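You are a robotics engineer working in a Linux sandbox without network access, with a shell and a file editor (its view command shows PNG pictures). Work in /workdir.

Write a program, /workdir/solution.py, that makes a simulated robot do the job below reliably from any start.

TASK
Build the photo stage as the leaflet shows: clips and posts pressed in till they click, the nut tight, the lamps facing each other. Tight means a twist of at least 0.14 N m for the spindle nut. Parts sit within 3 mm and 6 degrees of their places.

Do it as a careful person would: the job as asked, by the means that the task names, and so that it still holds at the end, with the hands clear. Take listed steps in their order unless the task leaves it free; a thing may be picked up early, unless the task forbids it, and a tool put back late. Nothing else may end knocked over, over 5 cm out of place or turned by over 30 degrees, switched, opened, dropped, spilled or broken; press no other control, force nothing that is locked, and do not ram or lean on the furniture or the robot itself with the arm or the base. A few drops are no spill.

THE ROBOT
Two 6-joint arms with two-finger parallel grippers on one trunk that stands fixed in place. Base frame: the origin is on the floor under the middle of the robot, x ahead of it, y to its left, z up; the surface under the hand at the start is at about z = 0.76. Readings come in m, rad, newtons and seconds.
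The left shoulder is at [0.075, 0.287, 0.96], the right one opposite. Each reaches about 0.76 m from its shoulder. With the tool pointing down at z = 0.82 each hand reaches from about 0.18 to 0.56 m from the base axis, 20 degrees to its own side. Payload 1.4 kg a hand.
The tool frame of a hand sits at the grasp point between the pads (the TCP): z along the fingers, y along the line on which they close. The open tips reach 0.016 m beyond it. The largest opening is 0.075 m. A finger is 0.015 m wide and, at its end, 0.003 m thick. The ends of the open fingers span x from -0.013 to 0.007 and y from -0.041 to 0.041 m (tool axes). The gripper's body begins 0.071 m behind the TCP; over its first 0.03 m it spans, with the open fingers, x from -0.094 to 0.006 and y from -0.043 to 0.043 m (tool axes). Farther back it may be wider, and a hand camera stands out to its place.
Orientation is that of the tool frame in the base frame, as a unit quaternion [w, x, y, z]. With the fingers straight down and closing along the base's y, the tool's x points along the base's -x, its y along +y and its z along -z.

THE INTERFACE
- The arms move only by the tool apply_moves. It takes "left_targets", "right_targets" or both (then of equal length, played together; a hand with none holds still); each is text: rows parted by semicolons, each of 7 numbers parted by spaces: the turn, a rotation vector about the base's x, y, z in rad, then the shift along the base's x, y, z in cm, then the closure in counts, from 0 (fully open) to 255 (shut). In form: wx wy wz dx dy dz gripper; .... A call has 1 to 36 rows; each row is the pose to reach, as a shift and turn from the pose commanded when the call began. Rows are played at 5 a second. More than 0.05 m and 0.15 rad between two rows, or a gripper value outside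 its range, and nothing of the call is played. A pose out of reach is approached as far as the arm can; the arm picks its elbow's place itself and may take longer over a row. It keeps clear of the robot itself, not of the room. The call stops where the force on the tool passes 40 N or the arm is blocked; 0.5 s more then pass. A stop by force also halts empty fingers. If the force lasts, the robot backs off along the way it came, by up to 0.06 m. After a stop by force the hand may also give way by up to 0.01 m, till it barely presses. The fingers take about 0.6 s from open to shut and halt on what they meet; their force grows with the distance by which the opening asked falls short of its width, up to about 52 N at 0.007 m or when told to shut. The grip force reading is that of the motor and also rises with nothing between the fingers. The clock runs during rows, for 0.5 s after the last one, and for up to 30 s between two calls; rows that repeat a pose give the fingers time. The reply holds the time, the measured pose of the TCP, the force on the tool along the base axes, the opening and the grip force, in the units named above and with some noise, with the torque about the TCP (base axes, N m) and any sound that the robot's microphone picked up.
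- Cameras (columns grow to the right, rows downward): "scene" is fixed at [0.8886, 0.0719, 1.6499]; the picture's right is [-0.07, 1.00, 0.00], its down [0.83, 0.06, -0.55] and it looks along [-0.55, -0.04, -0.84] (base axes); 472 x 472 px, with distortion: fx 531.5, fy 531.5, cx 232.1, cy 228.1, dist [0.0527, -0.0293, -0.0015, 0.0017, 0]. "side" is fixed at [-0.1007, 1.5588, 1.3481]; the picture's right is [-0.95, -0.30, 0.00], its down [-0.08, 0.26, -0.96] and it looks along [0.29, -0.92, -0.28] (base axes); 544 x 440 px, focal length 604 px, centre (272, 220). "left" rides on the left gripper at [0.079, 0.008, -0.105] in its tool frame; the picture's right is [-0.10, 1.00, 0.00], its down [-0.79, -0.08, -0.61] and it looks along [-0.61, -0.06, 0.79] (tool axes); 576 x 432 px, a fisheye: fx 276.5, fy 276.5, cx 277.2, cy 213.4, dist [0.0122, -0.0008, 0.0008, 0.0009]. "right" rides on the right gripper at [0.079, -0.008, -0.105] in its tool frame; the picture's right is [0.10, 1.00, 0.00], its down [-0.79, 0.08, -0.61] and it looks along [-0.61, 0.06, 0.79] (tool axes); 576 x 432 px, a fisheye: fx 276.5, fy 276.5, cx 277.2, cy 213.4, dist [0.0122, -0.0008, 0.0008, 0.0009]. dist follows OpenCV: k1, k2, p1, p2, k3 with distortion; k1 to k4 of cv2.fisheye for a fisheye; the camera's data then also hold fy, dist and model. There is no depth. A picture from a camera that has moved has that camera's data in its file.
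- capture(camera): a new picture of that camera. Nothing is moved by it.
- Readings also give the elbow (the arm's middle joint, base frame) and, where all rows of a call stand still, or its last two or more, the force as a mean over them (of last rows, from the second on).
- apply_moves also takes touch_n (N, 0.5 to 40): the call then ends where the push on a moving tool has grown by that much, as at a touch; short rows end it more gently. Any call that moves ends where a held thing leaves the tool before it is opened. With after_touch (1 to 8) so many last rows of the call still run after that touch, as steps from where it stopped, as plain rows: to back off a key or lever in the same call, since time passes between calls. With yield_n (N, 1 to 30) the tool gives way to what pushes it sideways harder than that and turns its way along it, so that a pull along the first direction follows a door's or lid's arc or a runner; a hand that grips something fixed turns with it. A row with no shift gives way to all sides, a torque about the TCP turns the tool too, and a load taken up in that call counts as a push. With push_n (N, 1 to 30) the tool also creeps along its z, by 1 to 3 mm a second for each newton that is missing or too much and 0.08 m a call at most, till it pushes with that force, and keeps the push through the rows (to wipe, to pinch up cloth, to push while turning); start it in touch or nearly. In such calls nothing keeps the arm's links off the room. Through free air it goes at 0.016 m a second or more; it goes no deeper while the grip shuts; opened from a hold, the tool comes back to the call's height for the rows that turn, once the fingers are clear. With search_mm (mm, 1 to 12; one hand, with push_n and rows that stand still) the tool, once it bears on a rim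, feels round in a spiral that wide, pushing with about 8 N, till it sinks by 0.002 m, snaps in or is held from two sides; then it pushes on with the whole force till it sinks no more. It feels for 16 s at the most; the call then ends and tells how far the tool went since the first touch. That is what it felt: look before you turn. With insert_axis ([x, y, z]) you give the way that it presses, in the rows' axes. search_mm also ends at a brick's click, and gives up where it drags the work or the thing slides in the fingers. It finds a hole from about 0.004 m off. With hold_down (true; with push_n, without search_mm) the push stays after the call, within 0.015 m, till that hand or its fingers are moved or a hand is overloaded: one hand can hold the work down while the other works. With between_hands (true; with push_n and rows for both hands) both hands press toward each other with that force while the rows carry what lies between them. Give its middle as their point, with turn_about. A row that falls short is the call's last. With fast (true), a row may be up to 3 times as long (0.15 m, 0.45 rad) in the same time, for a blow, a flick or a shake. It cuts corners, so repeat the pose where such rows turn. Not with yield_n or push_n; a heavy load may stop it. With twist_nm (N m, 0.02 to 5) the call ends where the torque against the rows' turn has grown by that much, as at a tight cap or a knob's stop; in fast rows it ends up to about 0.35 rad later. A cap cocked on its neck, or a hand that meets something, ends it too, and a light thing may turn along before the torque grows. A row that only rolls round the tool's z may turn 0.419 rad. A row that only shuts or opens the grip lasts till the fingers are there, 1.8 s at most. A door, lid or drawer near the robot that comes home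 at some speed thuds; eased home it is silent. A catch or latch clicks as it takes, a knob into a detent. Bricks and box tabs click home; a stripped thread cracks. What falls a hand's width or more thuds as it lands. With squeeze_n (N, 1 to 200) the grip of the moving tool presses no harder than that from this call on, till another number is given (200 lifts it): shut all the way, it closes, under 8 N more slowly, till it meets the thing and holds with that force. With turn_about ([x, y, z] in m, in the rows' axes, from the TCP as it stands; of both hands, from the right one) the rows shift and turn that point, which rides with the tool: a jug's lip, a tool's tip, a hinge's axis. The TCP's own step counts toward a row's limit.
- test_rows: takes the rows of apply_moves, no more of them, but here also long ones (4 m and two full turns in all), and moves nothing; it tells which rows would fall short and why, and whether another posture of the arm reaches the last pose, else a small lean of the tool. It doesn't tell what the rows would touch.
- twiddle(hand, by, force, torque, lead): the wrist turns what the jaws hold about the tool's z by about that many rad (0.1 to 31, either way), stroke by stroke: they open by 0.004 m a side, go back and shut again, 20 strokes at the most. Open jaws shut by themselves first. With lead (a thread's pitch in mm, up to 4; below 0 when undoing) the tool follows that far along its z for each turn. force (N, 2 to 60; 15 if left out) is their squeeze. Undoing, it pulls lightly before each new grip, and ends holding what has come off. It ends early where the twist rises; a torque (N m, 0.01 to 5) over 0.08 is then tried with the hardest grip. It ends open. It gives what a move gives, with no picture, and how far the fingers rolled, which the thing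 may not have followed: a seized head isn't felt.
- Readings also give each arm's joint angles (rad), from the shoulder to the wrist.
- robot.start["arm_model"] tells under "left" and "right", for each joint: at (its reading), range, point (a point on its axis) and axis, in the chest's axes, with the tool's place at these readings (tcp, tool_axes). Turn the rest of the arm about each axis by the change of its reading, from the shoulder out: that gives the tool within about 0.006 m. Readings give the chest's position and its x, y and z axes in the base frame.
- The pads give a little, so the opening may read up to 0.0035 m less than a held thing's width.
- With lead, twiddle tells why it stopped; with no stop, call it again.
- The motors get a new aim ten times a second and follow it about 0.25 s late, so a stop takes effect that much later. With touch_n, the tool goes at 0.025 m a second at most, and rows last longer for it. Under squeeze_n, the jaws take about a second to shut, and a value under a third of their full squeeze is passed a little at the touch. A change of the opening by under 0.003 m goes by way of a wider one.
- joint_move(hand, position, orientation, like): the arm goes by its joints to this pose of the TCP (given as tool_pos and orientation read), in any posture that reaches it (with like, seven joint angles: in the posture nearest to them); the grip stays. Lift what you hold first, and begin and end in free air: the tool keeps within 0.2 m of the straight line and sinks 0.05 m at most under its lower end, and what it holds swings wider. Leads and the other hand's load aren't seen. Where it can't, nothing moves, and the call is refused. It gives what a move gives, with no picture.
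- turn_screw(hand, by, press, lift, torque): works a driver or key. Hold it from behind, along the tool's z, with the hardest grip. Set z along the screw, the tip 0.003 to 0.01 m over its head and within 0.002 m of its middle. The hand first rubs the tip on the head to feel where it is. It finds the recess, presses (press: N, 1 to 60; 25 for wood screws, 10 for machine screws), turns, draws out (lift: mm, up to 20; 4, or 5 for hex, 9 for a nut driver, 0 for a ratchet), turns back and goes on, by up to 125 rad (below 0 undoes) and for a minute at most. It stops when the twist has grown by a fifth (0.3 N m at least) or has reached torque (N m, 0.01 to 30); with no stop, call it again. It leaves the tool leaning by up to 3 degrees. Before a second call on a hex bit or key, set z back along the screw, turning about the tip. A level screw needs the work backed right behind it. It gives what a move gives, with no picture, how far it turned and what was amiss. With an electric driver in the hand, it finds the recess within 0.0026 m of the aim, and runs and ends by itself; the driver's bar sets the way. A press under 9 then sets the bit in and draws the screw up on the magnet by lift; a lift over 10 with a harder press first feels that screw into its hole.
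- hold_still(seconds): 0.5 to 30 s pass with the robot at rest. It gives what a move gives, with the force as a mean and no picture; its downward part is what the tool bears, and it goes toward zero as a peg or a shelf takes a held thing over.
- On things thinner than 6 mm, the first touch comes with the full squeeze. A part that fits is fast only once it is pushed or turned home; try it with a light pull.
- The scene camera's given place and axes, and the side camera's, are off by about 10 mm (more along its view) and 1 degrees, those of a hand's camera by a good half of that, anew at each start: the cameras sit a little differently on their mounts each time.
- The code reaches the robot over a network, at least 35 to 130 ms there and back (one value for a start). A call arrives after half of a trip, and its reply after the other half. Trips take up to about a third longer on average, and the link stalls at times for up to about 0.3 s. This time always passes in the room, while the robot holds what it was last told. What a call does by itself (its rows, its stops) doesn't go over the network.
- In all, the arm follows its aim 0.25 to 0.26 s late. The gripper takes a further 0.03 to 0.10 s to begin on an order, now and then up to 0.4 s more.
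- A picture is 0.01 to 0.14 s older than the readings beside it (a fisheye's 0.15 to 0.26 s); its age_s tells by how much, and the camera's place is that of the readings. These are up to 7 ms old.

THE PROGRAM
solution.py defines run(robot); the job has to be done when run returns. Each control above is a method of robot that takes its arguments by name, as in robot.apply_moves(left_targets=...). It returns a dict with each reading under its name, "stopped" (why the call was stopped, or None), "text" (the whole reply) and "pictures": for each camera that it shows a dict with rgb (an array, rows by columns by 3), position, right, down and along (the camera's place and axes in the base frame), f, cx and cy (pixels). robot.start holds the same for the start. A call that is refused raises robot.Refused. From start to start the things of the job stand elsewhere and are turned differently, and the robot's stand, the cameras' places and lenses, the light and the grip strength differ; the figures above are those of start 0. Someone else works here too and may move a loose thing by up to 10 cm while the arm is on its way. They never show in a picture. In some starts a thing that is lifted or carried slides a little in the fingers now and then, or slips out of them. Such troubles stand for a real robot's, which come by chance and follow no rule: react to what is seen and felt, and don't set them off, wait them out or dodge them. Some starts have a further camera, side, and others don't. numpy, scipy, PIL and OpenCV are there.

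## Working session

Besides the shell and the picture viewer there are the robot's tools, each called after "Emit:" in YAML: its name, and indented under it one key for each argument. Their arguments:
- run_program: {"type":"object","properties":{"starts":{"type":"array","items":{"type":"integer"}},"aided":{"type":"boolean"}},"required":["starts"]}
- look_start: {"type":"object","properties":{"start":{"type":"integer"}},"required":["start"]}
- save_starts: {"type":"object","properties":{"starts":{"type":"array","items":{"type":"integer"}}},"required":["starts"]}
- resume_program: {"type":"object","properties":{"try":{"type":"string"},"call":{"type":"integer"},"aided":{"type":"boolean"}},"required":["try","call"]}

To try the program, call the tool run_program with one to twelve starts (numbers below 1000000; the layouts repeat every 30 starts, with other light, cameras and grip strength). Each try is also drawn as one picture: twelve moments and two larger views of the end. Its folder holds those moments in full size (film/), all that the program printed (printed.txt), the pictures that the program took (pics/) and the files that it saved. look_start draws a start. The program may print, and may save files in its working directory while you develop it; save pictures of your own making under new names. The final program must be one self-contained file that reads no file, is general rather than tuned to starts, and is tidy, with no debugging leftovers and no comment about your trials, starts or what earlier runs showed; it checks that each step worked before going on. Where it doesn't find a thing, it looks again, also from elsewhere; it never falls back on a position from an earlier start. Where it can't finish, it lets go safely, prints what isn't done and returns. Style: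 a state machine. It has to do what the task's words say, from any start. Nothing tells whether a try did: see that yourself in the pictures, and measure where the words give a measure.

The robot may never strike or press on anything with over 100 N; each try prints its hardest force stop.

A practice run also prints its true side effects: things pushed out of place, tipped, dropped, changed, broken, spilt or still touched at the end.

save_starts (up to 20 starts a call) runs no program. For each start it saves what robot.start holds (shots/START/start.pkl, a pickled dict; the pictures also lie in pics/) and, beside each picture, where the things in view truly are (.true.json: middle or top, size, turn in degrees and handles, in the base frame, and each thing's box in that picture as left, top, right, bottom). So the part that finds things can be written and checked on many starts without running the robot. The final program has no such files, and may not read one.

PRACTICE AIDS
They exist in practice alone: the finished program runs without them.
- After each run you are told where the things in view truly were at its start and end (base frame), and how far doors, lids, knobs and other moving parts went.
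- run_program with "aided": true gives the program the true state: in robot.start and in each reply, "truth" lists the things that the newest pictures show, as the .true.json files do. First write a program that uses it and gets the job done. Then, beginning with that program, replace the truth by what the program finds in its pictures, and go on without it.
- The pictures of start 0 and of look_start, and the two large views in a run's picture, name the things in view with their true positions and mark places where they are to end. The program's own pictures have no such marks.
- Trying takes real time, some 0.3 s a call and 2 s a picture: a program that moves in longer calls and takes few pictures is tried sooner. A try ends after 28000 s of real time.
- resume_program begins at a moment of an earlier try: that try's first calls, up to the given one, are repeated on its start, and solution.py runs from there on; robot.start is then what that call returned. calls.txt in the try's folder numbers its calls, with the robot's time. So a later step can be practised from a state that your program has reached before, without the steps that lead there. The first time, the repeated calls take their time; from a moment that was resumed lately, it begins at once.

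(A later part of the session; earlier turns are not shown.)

```bash
cd /workdir && cat src/survey.py src/search.py src/skills.py
```

```text
# ---------------------------------------------------------------- getting one's bearings

class Surveyor(Body):
    """Learns the arms' errors from pictures of the base."""

    def __init__(self, robot):
        super().__init__(robot)
        self.base, self.board = self.world.add('base'), self.world.add('board')
        self.shots = []

    def calibrate_mount(self, hand):
        for lean, y in ((1.0, 0.25), (1.2, 0.4), (0.8, 0.15), (1.4, 0.3)):
            self.travel_to(hand, tool_pose([0.42, y * SIDE[hand], 1.1], 0, lean))
            if self.world.check_mount(self.look(hand)):
                return

    def sight_base(self, view, searching):
        """Takes in the base from a picture; searching, also where it is far from where it was thought to be."""
        world, base, cam = self.world, self.base, self.world.camera(view.hand)
        matches = [world.match(view, base)] if base.found else []
        if searching and not any(m.quality > 0.75 for m in matches):
            for T in base_guesses(view, cam):
                guess = fit(view, cam, base.solids, T, spread(2, 1, 3, 5), world.bodies(base))
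                if guess.quality > 0.6 and not base.found:
                    world.put(base, None, pose(rz(heading_of(guess.T)), np.r_[guess.T[:2, 3], BASE_TOP]),
                              spread(0.05, 10, 50, 0.3))
                if guess.quality > 0.6:
                    matches.append(world.match(view, base, guess.T, False))
        best = max(matches, key=lambda m: m.quality, default=None)
        if best is None or best.quality < 0.6 or best.count < 60:
            return False
        world.believe(view, base, best)
        return True

    def shoot(self, hand):
        """A picture that is kept, with the arm's state, to be gone over again."""
        view = self.look(hand)
        self.shots.append((view, {h: copy.copy(arm) for h, arm in self.arms.items()}))
        return view

    def overlook(self, hand, target, near=0.28):
        """Goes high over a place, to look down on it as steeply as may be; tells whether it could."""
        room = Room(self.world, hand, other=False)
        views = [(unit(target - (T @ MOUNTS[hand])[:3, 3])[2] + 0.1 * abs(q[5]), q)
                 for q, T in viewpoints(self.world, hand, target, near, near + 0.09, self.chance, 500, (-0.1, 0.7))
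                 if T[2, 3] > 0.95]
        for _, q in sorted(views, key=lambda view: view[0]):
            if room.clearance(q, OPENING, far=0.05) > 0.04:
                self.park(OTHER[hand])
                self.travel(hand, q, OPENING)
                return True
        return False

    def find_base(self, hand):
        """Looks down on the table here and there until the base shows."""
        places = [np.array([x, y, BASE_TOP]) for x, y in ((0.47, 0.1), (0.47, -0.05), (0.47, 0.25), (0.35, 0.1),
                                                          (0.58, 0.1), (0.45, -0.2), (0.4, 0.35))]
        for place in [self.base.T[:3, 3]] * self.base.found + places:
            if self.overlook(hand, place, 0.33) and self.sight_base(self.shoot(hand), True):
                return
        raise Trouble('the base is not to be seen')

    def calibrate(self, hand, count=7):
        """Looks at the base from postures that lie far apart."""
        self.find_base(hand)
        room, middle = Room(self.world, hand), self.base.T[:3, 3]
        choices = [q for q, T in viewpoints(self.world, hand, middle, 0.24, 0.36, self.chance, 400)
                   if T[2, 3] > 0.94 and T[0, 3] < middle[0] + 0.03 and room.clearance(q, OPENING, far=0.05) > 0.04]
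        tried, taken, scale = [self.arms[hand].q], 1, np.array([2, 1.5, 1.5, 1, 1, 0.5])
        while taken < count and len(tried) < 2 * count and choices:
            tried.append(choices.pop(cdist(choices * scale, tried * scale).min(1).argmax()))
            self.travel(hand, tried[-1])
            taken += self.sight_base(self.shoot(hand), True)
        if taken < 4:
            raise Trouble('too few pictures of the base')

    def review(self):
        """Goes over the kept pictures again, now that the errors are roughly known."""
        world, now = self.world, dict(self.arms)
        for hand in HANDS:
            k = np.delete(world.k[hand], MOUNT)
            world.P[k], world.P[:, k] = 0, 0
            world.P[k, k] = (np.delete(ARM_SPREAD, MOUNT) * 0.7) ** 2
        world.put(self.base, None, self.base.T, spread(0.05, 1, 5, 0.3))
        for searching in (True, False):
            for view, arms in self.shots:
                self.arms.update(arms)
                world.age()
                self.sight_base(view, searching)
                self.place(view)
        self.arms.update(now)
        world.age()

    def survey(self, places):
        """Pictures from over some places, each taken by the nearer hand if it can."""
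        views = []
        for place in sorted(places, key=lambda place: place[1]):
            for hand in sorted(HANDS, key=lambda hand: np.linalg.norm(shoulder(hand) - place)):
                if self.overlook(hand, place):
                    views.append(self.look(hand))
                    self.sight_base(views[-1], False)
                    self.place(views[-1])
                    break
        return views


# ---------------------------------------------------------------- finding the kit and its parts

# kind: (paint, height of its patch, radius of the patch's hole, radius of the patch)
PATCHES = {'ring': ('blue', 0.009, 0.0121, 0.0235), 'platter': ('white', 0.005, 0, 0.06), 'nut': ('brass', 0.008, 0, 0.013),
           'plinth': ('red', 0.02, 0, 0.027), 'clip': ('yellow', 0.012, 0, 0.015), 'orange': ('orange', 0.005, 0, 0.022),
           'blue': ('blue', 0.005, 0, 0.022)}
# kind: (height of its outline, half its length, half its width)
OBLONGS = {'lamp': (0.034, 0.018, 0.023), 'post': (0.008, 0.04, 0.007)}
# where the racks hold things, in the board's frame (mm, degrees)
RACKED = {'post': ((112, -172, 2.5, 0), (112, -208, 2.5, 0)), 'orange': ((35, -261, 0, 90),), 'blue': ((35, -197, 0, 90),),
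          'backdrop': ((55, 293, 0, 0),)}
# the least score at which a guess is believed, in the order in which the kinds are looked for
LEAST = {'backdrop': 0.7, 'post': 0.4, 'orange': 0.75, 'blue': 0.75, 'platter': 0.55, 'plinth': 0.85, 'ring': 0.5,
         'clip': 0.8, 'nut': 0.7, 'lamp': 0.42, 'base': 0.4, 'board': 0.2}
# places to look at, in the board's frame
SURVEY = ((-0.1, 0.1, 0), (-0.08, 0.27, 0), (0.12, 0.24, 0), (-0.1, -0.1, 0), (-0.08, -0.28, 0), (0.12, -0.22, 0))


class Finder(Surveyor):
    """Finds the kit and its parts in pictures."""

    def standing(self, but=None):
        return [(t.solids, self.world.pose(t)) for t in self.world.things
                if t.found and t is not but and t.parent not in HANDS]

    def bearers(self):
        return [(t.solids, self.world.pose(t)) for t in self.world.things
                if t.found and (t in (self.base, self.board) or t.parent is self.base and t.name == 'platter')]

    def occupied(self, kind, T):
        middle = apply(T, kind.middle)
        return any(s.depth(apply(inv(self.world.pose(t)), middle)) < 0.004
                   for t in self.world.things if t.found and t.kind.holds and (t.parent is None or t.kind is kind)
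                   for s in t.solids)

    def find_board(self, views):
        ground, kind, others, guesses = Ground(views, WHOLE_TABLE), self.board.kind, self.standing(self.board), []
        for point, yaw, _ in ground.peaks(ground.racks(), 2, 0.04):
            T = pose(rz(yaw), np.r_[point[:2], BOARD])
            some = zip(*(best_views(views, apply(T, s.middle), others, 3) for s in kind.solids[1:4]))
            some = [view for three in some for view in three]
            slid = [Guess(kind, T @ pose(None, (0, y, 0)), spread(0.1, 1.5, 4, 0.5)) for y in np.arange(-3, 4) * 0.008]
            guesses += [likeliest(slid, some, others)] if some else []
        best = max(guesses, key=lambda guess: guess.score, default=None)
        if best is not None and best.score > LEAST['board']:
            self.world.put(self.board, None, best.T, spread(0.1, 0.3, 1.5, 0.5))

    def in_nest(self, thing, views, seats):
        """Guesses at a thing in the racks' places and in some seats."""
        racks = [self.world.pose(self.board) @ pose(rz(np.radians(yaw)), np.array([x, y, z]) / 1000)
                 for x, y, z, yaw in RACKED.get(thing.name, ())]
        others, cov = self.standing(thing), spread(0.7 if thing.name == 'post' else 2.5, 1, 2.2, 0.7)
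        nests = [(T, best_views(views, apply(T, thing.kind.middle), others, 5)) for T in racks + list(seats)]
        return [likeliest([Guess(thing.kind, T, cov)], some, others) for T, some in nests if some]

    def lying_at(self, thing, views, point, yaws=None):
        """The best guess at a thing that lies about a point in any of its ways."""
        kind, others, guesses = thing.kind, self.standing(thing), []
        for rest in kind.rests:
            period = 2 * np.pi / (len(kind.turns) if abs(rest[2, 2]) > 0.9 else 1)
            for yaw in np.arange(0, period - 0.01, np.pi / 6) if yaws is None else yaws:
                cov = about(spread(5, 9 if yaws is None else 5, 2.5, 3), -rz(yaw) @ rest[:3, :3] @ kind.middle)
                odd = rest[2, 2] < 0.9 and thing.name in ('lamp', 'plinth')
                guesses.append(Guess(kind, pose(rz(yaw), point) @ rest, cov, 0.08 * odd))
        some = best_views(views, point + 0.012 * UP, others, 5)
        if not some:
            return None
        best = likeliest(guesses, some, others)
        leaning = Guess(kind, best.T, about(spread(14, 6, 2, 3), -best.T[:3, :3] @ kind.middle), best.handicap + 0.02)
        return max(best, likeliest([leaning], some, others), key=lambda guess: guess.score)

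    def on_table(self, thing, views, area):
        """Guesses at a thing that lies somewhere in an area."""
        world, ground = self.world, Ground(views, area, self.bearers())
        if thing.name in OBLONGS:
            votes = ground.oblongs(OBLONGS[thing.name][0], OBLONGS[thing.name][1:])
        elif thing.name in PATCHES:
            votes = ground.spots(*PATCHES[thing.name])
        else:
            return []
        taken = [(apply(world.pose(t), t.kind.middle), min(0.8 * t.kind.size, 0.02)) for t in world.things
                 if t.found and t.kind.holds]
        guesses = [self.lying_at(thing, views, point, yaw + np.arange(4) * np.pi / 2 if thing.name in OBLONGS else None)
                   for point, yaw, _ in ground.peaks(votes, 7 if thing.name in OBLONGS else 4, 0.025, taken)]
        return [guess for guess in guesses if guess]

    def settle(self, thing, guess):
        """Notes a thing as found; one that lies about flat on a level ground is taken to lie just so."""
        kind, T, cov = thing.kind, guess.T, guess.cov + spread(0.5, 1, 1.5, 1)
        for rest, turn in itertools.product(kind.rests, kind.turns):
            up = guess.T[:3, :3] @ (rest @ turn)[2, :3]
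            R = rot(np.cross(up, UP)) @ guess.T[:3, :3]
            flat = pose(R, apply(guess.T, kind.middle) - R @ kind.middle)
            if up[2] > np.cos(0.07):
                points = apply(flat, kind.skin)
                floor = floor_at(self.bearers(), points[:, :2])
                clear = points[:, 2].min() - floor.max()
                if abs(clear) < 0.004 and np.mean(floor > floor.max() - 0.001) > 0.8:
                    T, cov = shifted(flat, -clear * UP), spread(0.4, 2, 2, 0.5)
                break
        self.world.put(thing, None, T, cov)

    def find(self, name, views, area, seats=(), leniency=1.0):
        """Looks for the missing things of one kind, first where they belong and then in an area."""
        missing = [t for t in self.world.things if t.name == name and not t.found]
        for search in (lambda: self.in_nest(missing[0], views, seats), lambda: self.on_table(missing[0], views, area)):
            for guess in sorted(search() if missing else [], key=lambda guess: -guess.score):
                if missing and guess.score > leniency * LEAST[name] and not self.occupied(guess.kind, guess.T):
                    self.settle(missing.pop(0), guess)

    def find_all(self, views=(), seats=(), leniency=1.0, scatter=0.0):
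        """Looks over the whole kit, for the board and for all that is missing."""
        places = SURVEY + scatter * self.chance.uniform(-1, 1, (len(SURVEY), 3)) * [1, 1, 0]
        middle = self.board.T if self.board.found else shifted(self.base.T, (BOARD - BASE_TOP) * UP)
        views = list(views) + self.survey(apply(middle, places))
        self.find_board(views)
        if not self.board.found:
            raise Trouble('the board is not to be seen')
        for name in LEAST:
            self.find(name, views, WHOLE_TABLE, [T for kind, T in seats if kind == name], leniency)

    def seek(self, thing, seat):
        """Looks for a thing around where it was last, then all over the table, again and again."""
        last = apply(thing.T, thing.kind.middle)
        if last[2] > TABLE - 0.02:
            turns = self.chance.uniform(0, 2) + np.arange(3) * 2.1
            views = self.survey([np.r_[last[:2], BOARD] + 0.08 * rz(turn)[:, 0] for turn in turns])
            self.find(thing.name, views, (last[:2] - 0.14, last[:2] + 0.14), [seat])
        for leniency in (1.0, 0.8):
            if not thing.found:
                self.find_all((), [(thing.name, seat)], leniency, 0.06)
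        if not thing.found:
            raise Trouble('the %s is not to be found' % thing.name)

    def observe(self, view, thing, move=None):
        """Takes in a thing from a picture if it shows there; by the spread move, if it clearly fits better so."""
        def shows(match):
            return match.quality >= 0.5 and match.count >= 20 and match.score > 0.7 * LEAST[thing.name]

        match = self.world.match(view, thing)
        if move is not None:
            other = self.world.match(view, thing, move=move)
            if shows(other) and other.score > 1.1 * match.score + 0.04:
                self.world.loosen(thing, move)
                match = other
        if shows(match):
            self.world.believe(view, thing, match)
        return shows(match)

    def mistaken(self, view, thing):
        """A lamp looks much the same from all sides: turns it if it looks rather like a turned one."""
        guesses = [Guess(thing.kind, self.world.pose(thing) @ pose(rz(i * np.pi / 2)), spread(1, 4, 2, 1.5)) for i in range(4)]
        for guess in guesses:
            guess.test(view, self.standing(thing))
        best = np.argmax([guess.score + 0.07 * (i == 0) for i, guess in enumerate(guesses)])
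        if best and guesses[best].score > LEAST['lamp']:
            thing.T = thing.T @ pose(rz(best * np.pi / 2))
            return True
        return False


# ---------------------------------------------------------------- handling parts

GRIP_FORCE = 40
SLIDE = np.diag(np.r_[np.radians([0.7, 4, 0.7]), 0.003, 0.0003, 0.003] ** 2)


def nearest_turn(kind, P, wanted):
    """The pose that looks the same as P and is nearest to a wanted one."""
    if not kind.round:
        return min((P @ turn for turn in kind.turns), key=lambda T: gap(T, wanted)[1])
    M = (inv(P) @ wanted)[:3, :3]
    return P @ pose(rz(np.arctan2(M[1, 0] - M[0, 1], M[0, 0] + M[1, 1])))


class Handler(Finder):
    """Takes parts, passes them on and puts them down."""

    def __init__(self, robot):
        super().__init__(robot)
        self.grasp = None

    def present_grasp(self, thing):
        return Grasp(inv(thing.T), self.grasp.point, self.grasp.width, flat=self.grasp.flat, rough=self.grasp.rough)

    def close_on(self, thing, hand, grasp):
        """Shuts the fingers, which square the part up and centre it; if they have it, notes it as held."""
        world, arm = self.world, self.arms[hand]
        T = inv(world.tool(hand)) @ world.pose(thing)
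        arm.shut(GRIP_FORCE / 2 if grasp.rough else GRIP_FORCE)
        if not max(0.5 * grasp.width if grasp.rough else grasp.width - 0.005, EMPTY) < arm.width < grasp.width + 0.004:
            return False
        R = rot(np.cross(T[:3, :3] @ grasp.T[:3, 1], [0, 1, 0])) @ T[:3, :3]
        cov = np.diag(np.r_[np.radians([1, 2, 1]), 0.0012, 0.0004, 0.0012] ** 2)
        world.put(thing, hand, pose(R, apply(T, grasp.point) * [1, 0, 1] - R @ grasp.point), about(cov, -R @ grasp.point))
        self.grasp = grasp
        return True

    def inspect(self, view, thing):
        """Takes in a thing from a close picture before it is grasped."""
        if thing.parent is None:
            self.world.loosen(thing, spread(0.4, 2, 1.5, 0.4))
        if thing.name == 'lamp' and thing.parent is None:
            self.mistaken(view, thing)
        if not self.observe(view, thing, spread(2, 7, 5, 1)):
            raise self.lost(thing, 'is not where it was')

    def grip(self, thing, option):
        """Goes over a part, looks, and closes on it; gives False where the look calls for another grasp."""
        world, hand, arm = self.world, option.hand, self.arms[option.hand]
        grasp = option.grasp.turned(inv(world.pose(thing)) @ option.pose)
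        before = world.pose(thing)
        self.make_room(hand, [self.joints_for(hand, before @ grasp.T)])
        self.travel_to(hand, shifted(before @ grasp.T, LIFT * UP), OPENING)
        self.inspect(self.look(hand), thing)
        grasp = grasp.turned(inv(world.pose(thing)) @ nearest_turn(thing.kind, world.pose(thing), before))
        T = world.pose(thing) @ grasp.T
        far, turn = gap(T, option.pose @ option.grasp.T)
        if far > 0.007 or turn > 0.12:
            return False
        arm.open_to(grasp.opening)
        there = self.reach(hand, shifted(T, 0.006 * UP) if grasp.flat else T) < 0.005
        if there and grasp.flat:
            self.touch_down(hand, T)
        if not (there and self.close_on(thing, hand, grasp)):
            arm.open_to(grasp.opening)
            world.loosen(thing, spread(2, 5, 3, 1))
            raise Trouble('the %s hand did not get the %s' % (hand, thing.name))
        return True

    def look_at_load(self, view, thing):
        """Takes in a held part, which may have slid in the fingers."""
        slide = about(SLIDE, -thing.T[:3, :3] @ self.grasp.point)
        self.world.loosen(thing, slide / 16)
        return self.observe(view, thing, 4 * slide)

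    def let_go(self, thing, parent, T, cov):
        hand = thing.parent
        self.arms[hand].ease()
        self.arms[hand].open_to(self.grasp.opening)
        self.world.put(thing, parent, T, cov)
        self.lift(hand, LIFT)

    def put_down(self, thing, P):
        """Sets a held part down; a roughly held one has turned in the fingers, and has to be looked for anew."""
        world, hand = self.world, thing.parent
        self.make_room(hand, [self.joints_for(hand, P @ inv(thing.T))])
        self.travel_to(hand, shifted(P, 0.025 * UP) @ inv(thing.T))
        if not self.grasp.rough:
            self.look_at_load(self.look(hand), thing)
        self.reach(hand, shifted(P, 0.007 * UP) @ inv(thing.T), 0.003)
        self.touch_down(hand, P @ inv(thing.T))
        self.let_go(thing, None, pose(P[:3, :3], np.r_[world.pose(thing)[:2, 3], P[2, 3]]), spread(0.5, 3, 2, 0.5))
        thing.found = not self.grasp.rough

    def set_aside(self, thing):
        """Puts a held part down just as it is held, on a free place if one is in reach."""
        world, hand, P = self.world, thing.parent, self.world.pose(thing)
        foot = np.r_[apply(P, thing.kind.middle)[:2], apply(P, thing.kind.skin)[:, 2].min()]
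        for spot in Planner(world, thing, self.board).spots():
            if leeway(world.joints_for(hand, shifted(P, spot - foot) @ inv(thing.T))) > 0.03:
                return self.put_down(thing, shifted(P, spot - foot))
        for _ in range(12):
            height = world.tool(hand)[2, 3]
            self.push(hand, (0, 0, 0), 2, 0.012)
            if world.tool(hand)[2, 3] > height - 0.004:
                break
        self.let_go(thing, None, world.pose(thing), spread(10, 10, 10, 10))

    def hand_over(self, thing, option):
        world, giver, taker, grasp = self.world, thing.parent, option.hand, option.grasp
        self.travel_to(giver, option.pose @ inv(thing.T))
        self.look_at_load(self.look(giver), thing)
        self.travel_to(taker, backed(world.pose(thing) @ grasp.T, 0.045), grasp.opening, polite=False)
        seen = self.look_at_load(self.look(taker), thing)
        self.reach(taker, backed(world.pose(thing) @ grasp.T, 0.036))
        seen |= self.look_at_load(self.look(taker), thing)
        T, given = world.pose(thing) @ grasp.T, self.grasp
        if not (seen and self.reach(taker, T, 0.0015) < 0.004 and self.close_on(thing, taker, grasp)):
            self.arms[taker].open_to(grasp.opening)
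            self.glide(taker, backed(T, 0.05))
            raise Trouble('the %s hand did not get the %s' % (taker, thing.name))
        self.arms[giver].open_to(given.opening)
        self.glide(giver, backed(world.tool(giver), 0.04))
        self.check_hold(taker)
```

```bash
cd /workdir && cat src/fitter.py src/job.py
```

```text
# ---------------------------------------------------------------- fitting parts into their seats

# how far aside (mm) a part is set down at each try, and before which tries it is looked at
PECKS = ((0, 0), (0, 0), (1.5, 0), (-1.5, 0), (0, 1.5), (0, -1.5), (0, 0), (2, 2), (-2, -2), (2, -2), (-2, 2))
LOOKS = (0, 1, 6)


class Fitter(Handler):
    """Brings held parts into their seats, and looks how they sit."""

    def host(self, step):
        return step.host.thing if step.host else self.base

    def goal(self, step):
        return self.world.pose(self.host(step)) @ step.seat

    def height(self, step):
        """How far a part is above its seat."""
        return (inv(self.goal(step)) @ self.world.pose(step.thing))[2, 3]

    def tool_at(self, step, height):
        """The pose of the tool at which the held part is at some height over its seat."""
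        return shifted(self.world.pose(self.host(step)) @ step.turned, height * UP) @ inv(step.thing.T)

    def hover_pose(self, step):
        """The pose from which a dip of the shoulder brings the held part to the mouth of its seat."""
        hand = step.thing.parent
        q = self.joints_for(hand, self.tool_at(step, step.entry))
        up = q + np.eye(6)[1] * step.hover / jacobian(hand, q)[5, 1]
        return self.world.rough_tool(hand, up) @ inv(self.world.rough_tool(hand, q)) @ self.tool_at(step, step.entry)

    def sight_stage(self, view, step):
        seen = self.observe(view, self.base, spread(0.05, 3, 4, 0.2))
        for mark in step.marks:
            self.observe(view, mark.thing, spread(0.3, 8, 0.2, 0.3) if mark.name == 'lamp' else None)
        return seen

    def sight(self, step, hands):
        """Looks at a held part and its seat; where the base doesn't show, it is looked for."""
        thing, seen = step.thing, False
        for hand in hands:
            view = self.look(hand)
            if thing.name == 'lamp' and hand == thing.parent and self.mistaken(view, thing):
                raise Trouble('the lamp is held the other way round')
            self.look_at_load(view, thing)
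            seen |= self.sight_stage(view, step)
        if not seen and len(hands) > 1:
            self.world.loosen(self.base, spread(0, 15, 50, 0))
            self.lift(thing.parent, 0.06)
            self.find_base(OTHER[thing.parent])
            raise Trouble('the base was not where it had been')

    def watch(self, hand, step):
        """Brings a camera to see a held part and its seat from another side than the holder's camera does."""
        world, holder, thing = self.world, OTHER[hand], step.thing
        point = self.goal(step)[:3, 3] + step.entry * UP
        room, own = Room(world, hand), unit(world.camera(holder)[:3, 3] - point)
        marks = np.concatenate([apply(world.pose(thing), thing.kind.skin[::len(thing.kind.skin) // 20 + 1]),
                                point + self.chance.normal(0, 0.004, (12, 3)) * [1, 1, 0]])
        hiding = [(finger_solids(round(self.arms[holder].width * 1000)), world.tool(holder))] + self.standing()
        views = []
        for q, T in viewpoints(world, hand, point + 0.01 * UP, 0.14, 0.4, self.chance, 1500, (-0.3, 1.1), 0.5):
            eye, over = (T @ MOUNTS[hand])[:3, 3], np.abs(apply(inv(self.board.T), T[:3, 3])[:2]) < (0.17, 0.32)
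            way, far = unit(eye - point), np.linalg.norm(eye - point)
            if T[2, 3] > (0.84 if over.all() else 0.92):
                views.append((6 * far + abs(way @ own) + way[2] + 0.1 * np.abs(q - self.arms[hand].q).sum(), q, eye))
        best = None
        for cost, q, eye in sorted(views, key=lambda view: view[0])[:400]:
            if best and cost > best[0]:
                break
            if room.clearance(q, OPENING, far=0.035) > 0.03:
                rays, far = unit(marks - eye), np.linalg.norm(marks - eye, axis=1)
                along = np.clip(rays @ (room.other[:, :3] - eye).T, 0, far[:, None])
                aside = np.linalg.norm(eye + along[..., None] * rays[:, None] - room.other[:, :3], axis=-1)
                cost += 3 * np.mean((cast(hiding, eye, rays)[0] < far - 0.012) | (aside < room.other[:, 3]).any(1))
                best = (cost, q) if not best or cost < best[0] else best
        if best is None or room.route(self.arms[hand].q, best[1], OPENING) is None:
            return False
        self.travel(hand, best[1], OPENING, polite=False)
        return True

    def check_room(self, step):
        """Makes sure that the hand, as it now holds the part, can bring it all the way home."""
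        hand = step.thing.parent
        room = Room(self.world, hand, [step.thing], False)
        for height in (step.entry, 0.0025):
            T = self.tool_at(step, height)
            if room.clearance(self.joints_for(hand, T), self.grasp.width, T) < -0.001:
                raise Trouble('the %s has slid too far in the fingers' % step.title)

    def insert(self, step):
        """Lines a held part up with its seat by two cameras, and tries until it has gone in."""
        world, thing = self.world, step.thing
        hand, arm = thing.parent, self.arms[thing.parent]
        world.loosen(self.base, spread(0, 0.2, 0.4, 0))
        self.make_room(hand, [self.joints_for(hand, T) for T in (self.hover_pose(step), self.tool_at(step, 0))])
        self.travel_to(hand, shifted(self.hover_pose(step), 0.008 * UP))
        arm.ease()
        self.sight(step, [hand])
        self.glide(hand, self.hover_pose(step))
        hands = [hand] + [OTHER[hand]] * self.watch(OTHER[hand], step)
        for attempt, aside in enumerate(PECKS):
            if attempt in LOOKS:
                self.aim_at(step, (0, 0), 0.001)
                self.sight(step, hands)
                self.check_room(step)
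            if self.aim_at(step, aside, 0.0004) > 0.003:
                continue
            arm.heard = []
            self.dip(hand, self.height(step) - step.entry + 0.005, thing.T[:3, 3])
            if self.start_thread(step) if step.fix == 'screw' else self.enter(step) and self.slide_home(step):
                return
            if abs(self.height(step) - step.entry) < 0.004 and step.fix != 'screw':
                world.note_height(thing, self.host(step), step.entry - 0.0003 - self.height(step))
            arm.ease()
            if self.height(step) < step.entry - 0.004:
                self.lift(hand, step.entry + 0.002 - self.height(step))
            self.dip(hand, self.height(step) - step.entry - step.hover, thing.T[:3, 3])
        raise Trouble('the %s does not go into its seat' % step.title)

    def aim_at(self, step, aside, within):
        thing = step.thing
        hand, point = thing.parent, thing.T[:3, 3]
        T = shifted(self.tool_at(step, step.entry), np.r_[aside, 0] / 1000)
        e = self.foresee(hand, T, point)[0]
        astray = abs(self.height(step) - step.entry - step.hover - 0.003) > 0.01
        if astray or np.linalg.norm(e[3:]) > 0.005 or np.linalg.norm(e[:3]) > 0.06:
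            self.glide(hand, self.hover_pose(step))
        return self.line_up(hand, T, point, within, not thing.kind.round)

    def enter(self, step):
        """Wiggles a part that has met the rim; tells whether it is past it."""
        for force, wiggle in ((2, 1.5), (4, 3)):
            if self.height(step) > step.entry - 0.0045:
                self.push(step.thing.parent, step.thing.T[:3, 3], force, 0.003, wiggle, 12)
        return self.height(step) < step.entry - 0.0045

    def slide_home(self, step):
        """Pushes a part on till it stops; gives False where it has gone past its seat, or stuck at the mouth."""
        hand, point = step.thing.parent, step.thing.T[:3, 3]
        stuck, height = 0, self.height(step)
        while stuck < 4 and not (step.fix == 'click' and self.arms[hand].clicked()):
            self.push(hand, point, (2, 4, 7, 10)[stuck], np.clip(height + 0.002, 0.002, 0.012), min(1.5 * stuck, 2.5),
                      12 if stuck else 6)
            moved, height = height - self.height(step), self.height(step)
            if height < -0.005:
                return False
            if moved < 0.0015:
                if height < 0.002 and step.fix != 'click':
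                    break
                stuck += 1
        return height < step.entry - 0.007 or self.arms[hand].clicked()

    def release(self, step):
        self.let_go(step.thing, self.host(step), step.turned, spread(0.8, 2.5, 0.3, 1.5))

    def press_top(self, step):
        """Presses on a part's top with the fingertips, harder and harder; tells whether it has clicked."""
        world, thing = self.world, step.thing
        planner = Planner(world, thing, self.board)
        options = planner.options(planner.alike(world.pose(thing)), 0.03, pokes_of(thing.kind))
        if not options:
            return False
        hand, poke = options[0].hand, options[0].grasp.turned(inv(world.pose(thing)) @ options[0].pose)
        arm, tip = self.arms[hand], apply(inv(poke.T), poke.point)
        self.make_room(hand, [self.joints_for(hand, options[0].pose @ options[0].grasp.T)])
        self.travel_to(hand, shifted(world.pose(thing) @ poke.T, 0.025 * UP), 0.04)
        view = self.look(hand)
        self.sight_stage(view, step)
        self.observe(view, thing)
        arm.open_to(poke.width)
        self.reach(hand, shifted(world.pose(thing) @ poke.T, 0.008 * UP), 0.001)
        arm.heard = []
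        for force, travel in ((3, 0.008), (8, 0.002), (13, 0.002), (18, 0.002)):
            if not arm.clicked() and self.miss(hand, world.pose(thing) @ poke.T, tip)[5] < 0.006:
                self.push(hand, tip, force, travel, 0.0, 6)
        arm.ease()
        self.lift(hand, 0.03)
        return arm.clicked()

    def turn_straight(self, step):
        """Turns a lamp on its post."""
        thing = step.thing
        planner = Planner(self.world, thing, self.board, step.troubles)
        options = planner.starts()
        if not options:
            raise Trouble('the %s is out of reach' % step.title)
        if self.grip(thing, options[0]):
            self.reach(thing.parent, self.tool_at(step, 0), 0.001)
            self.release(step)

    def examine(self, step, views):
        """Takes in a seated part from pictures; tells whether any showed it."""
        seen = False
        for view in views:
            self.sight_stage(view, step)
            seen |= self.observe(view, step.thing, spread(2, 8, 3 if step.name == 'backdrop' else 0.5, 6))
        return seen

    def fault(self, step):
        """What is amiss with a seated part: 'place', 'turn' or None."""
        e = offset(self.world.pose(step.thing), nearest_turn(step.thing.kind, self.goal(step), self.world.pose(step.thing)))
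        if e[5] > 0.0027 or np.linalg.norm(e[3:5]) > 0.0023 or np.linalg.norm(e[:2]) > 0.08:
            return 'place'
        return 'turn' if step.name == 'lamp' and abs(e[2]) > 0.05 else None


# ---------------------------------------------------------------- the nut

NOTCH = 0.05
# how far (rad) the wrist's roll is held back beyond its friction: 0.001 stands for 0.01 N m
SNUG, ENOUGH, TIGHT = 0.021, 0.023, 0.031
FREE_RUN, LONGEST_RUN = 28, 70


class NutFitter(Fitter):
    """Starts the nut on its thread, runs it down stroke by stroke, and tightens it."""

    def __init__(self, robot):
        super().__init__(robot)
        self.run_down = 0.0

    def arcs(self, hand, P, G, width, yaws):
        """The runs of yaws, clockwise, through which a hand can turn the nut at P with the grasp G."""
        room = Room(self.world, hand, [t for t in self.world.things if t.name in ('nut', 'platter')], False)

        def free(yaw):
            T = P @ pose(rz(yaw)) @ G
            q = self.world.joints_for(hand, T, False)
            return leeway(q) > 0.07 and room.clearance(q, width, T, 0.01) > 0.008

        return [list(run) for ok, run in itertools.groupby(yaws, free) if ok]

    def circle(self, hand, P, G, yaws, sink=0.0):
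        return [self.joints_for(hand, shifted(P, -sink * i / len(yaws) * UP) @ pose(rz(yaw)) @ G) for i, yaw in enumerate(yaws)]

    def start_thread(self, step):
        """Turns the nut, which lies on the spindle, and tries with a light pull whether the thread has caught."""
        world, nut = self.world, step.thing
        hand, arm, G = nut.parent, self.arms[nut.parent], inv(nut.T)
        self.push(hand, nut.T[:3, 3], 3, 0.002, 1.2, 9)
        arm.ease()
        P = world.pose(nut)
        arcs = self.arcs(hand, P, G, self.grasp.width, np.arange(0, -2.05, -0.1))
        if abs(self.height(step) - step.entry) > 0.006 or not arcs or arcs[0][0] < 0:
            return False
        goals = self.circle(hand, P, G, arcs[0], 0.0015)
        self.make_room(hand, goals)
        arm.send(arm.lead(goals))
        arm.ease()
        height = self.height(step)
        self.dip(hand, -0.009, nut.T[:3, 3])
        self.run_down = -arcs[0][-1]
        return self.height(step) < height + 0.005

    def best_stroke(self, step):
        """The hand, the grasp and the yaws of the longest stroke."""
        strokes = []
        for hand, grasp in itertools.product(HANDS, grasps_of('nut')):
            if -0.1 < grasp.T[0, 2] < 0.5:
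                G = shifted(grasp.T, 0.003 * UP)
                strokes += [(hand, G, arc) for arc in self.arcs(hand, self.goal(step), G, 0.046, np.arange(6.3, -6.3, -0.1))]
        if not strokes:
            raise Trouble('the spindle is out of reach')
        hand, G, arc = max(strokes, key=lambda stroke: min(len(stroke[2]), 40) - 25 * stroke[1][0, 2] ** 2)
        return hand, G, np.arange(arc[0], max(arc[-1], arc[0] - 4.2), -NOTCH)

    def held_back(self, arm):
        return arm.q[5] - arm.aim[5] - arm.band(arm.q)[1, 5]

    def stroke(self, hand, P, G, yaws):
        """Grips the nut and turns it till the arc ends or the twist has risen; gives the turn and the last twist."""
        arm, careful = self.arms[hand], self.run_down > FREE_RUN - 3
        self.reach(hand, P @ pose(rz(yaws[0])) @ G)
        arm.shut(40 if careful else 30)
        if not 0.02 < arm.width < 0.03:
            raise Trouble('the fingers did not get the nut')
        goals, k, twist = self.circle(hand, P, G, yaws, 0.0005), 0, 0.0
        while k < len(goals) - 1 and twist < SNUG:
            k, last = min(k + (3 if self.run_down + k * NOTCH > FREE_RUN else 12), len(goals) - 1), k
            aims = arm.lead(goals[k:last:-2][::-1])
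            arm.send(aims + aims[-1:])
            twist = self.held_back(arm)
        if twist >= SNUG:
            rate = (goals[k] - goals[k - 1]) / NOTCH
            for _ in range(8):
                if twist < TIGHT:
                    arm.send([arm.aim + rate * 0.025 * s for s in (0.5, 1, 1)])
                    twist = self.held_back(arm)
        arm.ease()
        arm.open_to(0.046)
        self.run_down += k * NOTCH
        return k * NOTCH, twist

    def tighten(self, step):
        """Turns the nut until two grips in a row find it tight; gives the hand that did it."""
        hand, G, yaws = self.best_stroke(step)
        world, arm, tight = self.world, self.arms[hand], 0
        self.park(OTHER[hand])
        self.travel_to(hand, shifted(self.goal(step), 0.03 * UP) @ pose(rz(yaws[0])) @ G, 0.046)
        for count in range(40):
            if count % 4 == 0 or tight:
                world.loosen(self.base, spread(0, 2 if tight else 0.3, 1.0, 0))
                self.sight_stage(self.look(hand), step)
            turn, twist = self.stroke(hand, self.goal(step), G, yaws)
            tight = (twist >= ENOUGH) * (1 + tight * (turn < 0.5))
            if tight == 2 or self.run_down > LONGEST_RUN:
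                break
            back = yaws[:round(turn / NOTCH) + 1:2][::-1]
            arm.follow(self.circle(hand, shifted(self.goal(step), 0.008 * UP), G, back))
        self.lift(hand, LIFT)
        world.loosen(self.base, spread(0, 3, 2, 0))
        if tight < 2:
            raise Trouble('the nut does not get tight')
        return hand


# ---------------------------------------------------------------- the state machine

MOST_TROUBLES, MOST_MOVES = 8, 40


class Job(NutFitter):
    """Each state does one piece of the work and gives the next state; after a trouble the work goes on at "again"."""

    def __init__(self, robot):
        super().__init__(robot)
        self.steps = leaflet_steps()
        self.things = [self.world.add(step.name) for step in self.steps]
        self.step, self.plan, self.hand, self.again = None, None, None, self.calibrating
        self.uncalibrated, self.troubles, self.checks = list(HANDS), 0, 0

    def run(self):
        state = self.starting
        while state:
            try:
                state = state()
            except (Trouble, self.robot.Refused) as trouble:
                state = self.troubled(state, trouble)
        undone = [step.title for step in self.steps if not step.done]
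        print('not done: ' + ', '.join(undone) if undone else 'the photo stage is built')

    def troubled(self, state, trouble):
        print('%s: %s' % (self.step.title if self.step else 'looking round', trouble))
        counter = self.step or self
        counter.troubles += 1
        if state == self.leaving:
            return None
        if state == self.giving_up:
            return self.leaving
        return self.giving_up if counter.troubles > MOST_TROUBLES else self.retreating

    def starting(self):
        for arm in self.arms.values():
            arm.anchor()
        for hand in HANDS:
            self.calibrate_mount(hand)
        return self.calibrating

    def calibrating(self):
        while self.uncalibrated:
            self.calibrate(self.uncalibrated[0])
            self.uncalibrated.pop(0)
        self.review()
        return self.surveying

    def surveying(self):
        self.again = self.surveying
        views = [view for view, _ in self.shots]
        self.find_board(views)
        self.find_all(views, scatter=0.02 * self.troubles)
        if not all(thing.found for thing in self.things):
            self.find_all(views, leniency=0.9, scatter=0.06)
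        self.shots = []
        return self.choosing

    def choosing(self):
        self.step = next((step for step in self.steps if not step.done), None)
        if self.step is None:
            return self.checking
        if self.step.thing is None:
            twins = [step for step in self.steps if step.name == self.step.name]
            things = [thing for thing in self.things if thing.name == self.step.name]
            if len(twins) > 1:
                things = min(things, things[::-1], key=lambda order: sum(map(self.bother, twins, order)))
            for step, thing in zip(twins, things):
                step.thing = thing
        return self.planning

    def bother(self, step, thing):
        """What it would cost to bring one of two like parts to a seat."""
        planner = Planner(self.world, thing, self.board)
        found = thing.found and planner.direct(planner.starts(), self.goal(step), step)
        return found[0].cost + found[1].cost if found else 20

    def planning(self):
        step, thing, self.again = self.step, self.step.thing, self.planning
        step.moves += 1
        if step.moves > MOST_MOVES:
            return self.giving_up
        if not thing.found:
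            return self.seeking
        held = thing.parent in HANDS
        self.plan = Planner(self.world, thing, self.board, step.troubles).plan(
            self.goal(step), step, self.present_grasp(thing) if held else None)
        if not held:
            return self.taking
        return {'seat': self.seating, 'board': self.setting_down, 'air': self.handing_over}[self.plan.way]

    def seeking(self):
        self.seek(self.step.thing, self.goal(self.step))
        far, _ = gap(self.world.pose(self.step.thing), self.goal(self.step))
        if far > 0.003 or self.step.fix == 'screw':
            return self.planning
        self.step.turned = nearest_turn(self.step.thing.kind, self.step.seat,
                                        inv(self.world.pose(self.host(self.step))) @ self.world.pose(self.step.thing))
        self.world.put(self.step.thing, self.host(self.step), self.step.turned, spread(0.8, 10, 0.3, 1.5))
        return self.pressing if self.step.fix == 'click' else self.verifying

    def taking(self):
        if self.grip(self.step.thing, self.plan.take):
            self.lift(self.plan.take.hand, LIFT)
        return self.planning

    def setting_down(self):
        self.put_down(self.step.thing, self.plan.then.pose)
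        return self.planning

    def handing_over(self):
        self.hand_over(self.step.thing, self.plan.then)
        return self.planning

    def seating(self):
        step, self.hand = self.step, self.step.thing.parent
        step.turned = inv(self.world.pose(self.host(step))) @ self.plan.then.pose
        self.insert(step)
        self.again = {'screw': self.tightening, 'click': self.pressing, None: self.verifying}[step.fix]
        if step.fix == 'click' and self.arms[self.hand].clicked():
            self.again = self.finishing
        self.release(step)
        return self.again

    def tightening(self):
        step = self.step
        self.hand = self.tighten(step)
        self.world.put(step.thing, self.base, step.seat, spread(0.5, 1, 0.3, 3))
        if self.examine(step, [self.look(self.hand)]) and self.fault(step) and self.run_down < FREE_RUN + 6:
            raise Trouble('the nut binds before it is down')
        return self.finishing

    def pressing(self):
        step, self.again = self.step, self.pressing
        if self.press_top(step):
            return self.finishing
        if step.troubles == 0:
            raise Trouble('no click was heard')
        return self.verifying

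    def verifying(self):
        step, self.again = self.step, self.verifying
        thing, hands = step.thing, [self.hand] if self.hand else []
        if not self.examine(step, map(self.look, hands)) or self.fault(step):
            self.world.loosen(thing, spread(0.5, 1, 0.2, 1))
            place = self.world.pose(thing)[:3, 3]
            if not self.examine(step, self.survey(place + self.chance.uniform(-0.07, 0.07, (2, 3)) * [1, 1, 0])):
                self.again = self.planning
                raise self.lost(thing, 'is not in its seat')
        return {None: self.finishing, 'turn': self.turning, 'place': self.planning}[self.fault(step)]

    def turning(self):
        self.step.moves += 1
        if self.step.moves > MOST_MOVES:
            return self.giving_up
        self.turn_straight(self.step)
        return self.verifying

    def finishing(self):
        """Notes a part as seated; only a lamp's turn and the backdrop's place stay as they were seen."""
        step = self.step
        if step.name not in ('lamp', 'backdrop'):
            self.world.put(step.thing, self.host(step), step.turned, spread(0.4, 0.5, 0.2, 0.3))
        step.done = True
        if step.host and step.host.name == 'lamp' and self.fault(step.host):
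            step.host.done, self.step = False, step.host
            return self.turning
        return self.choosing

    def checking(self):
        """A last look at the parts that sit loosely; one that is amiss is done again."""
        self.again, self.checks = self.checking, self.checks + 1
        if self.checks > 3:
            return self.leaving
        views = self.survey(apply(self.base.T, [(-0.06, 0.08, 0), (-0.06, -0.08, 0)]))
        for step in self.steps:
            if step.name in ('plinth', 'lamp', 'orange', 'blue', 'backdrop'):
                self.world.loosen(step.thing, spread(0.3, 1.0 * (step.name == 'lamp'), 0.2, 0.5))
                if not self.examine(step, views) or self.fault(step):
                    step.done, self.step, self.hand = False, step, None
                    return self.verifying
        return self.leaving

    def retreating(self):
        """Takes the hands off what they may touch."""
        for hand, arm in self.arms.items():
            if arm.grip and not self.load(hand):
                arm.open_to(min(OPENING, arm.width + 0.012))
            if self.world.tool(hand)[2, 3] < 0.92 and Room(self.world, hand).clearance(arm.q, arm.width) < 0.025:
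                self.lift(hand, LIFT)
        return self.again

    def giving_up(self):
        for hand in HANDS:
            if self.load(hand):
                self.set_aside(self.load(hand))
        self.retreating()
        return self.leaving

    def leaving(self):
        for hand in HANDS:
            self.park(hand)
        return None


def run(robot):
    Job(robot).run()
```

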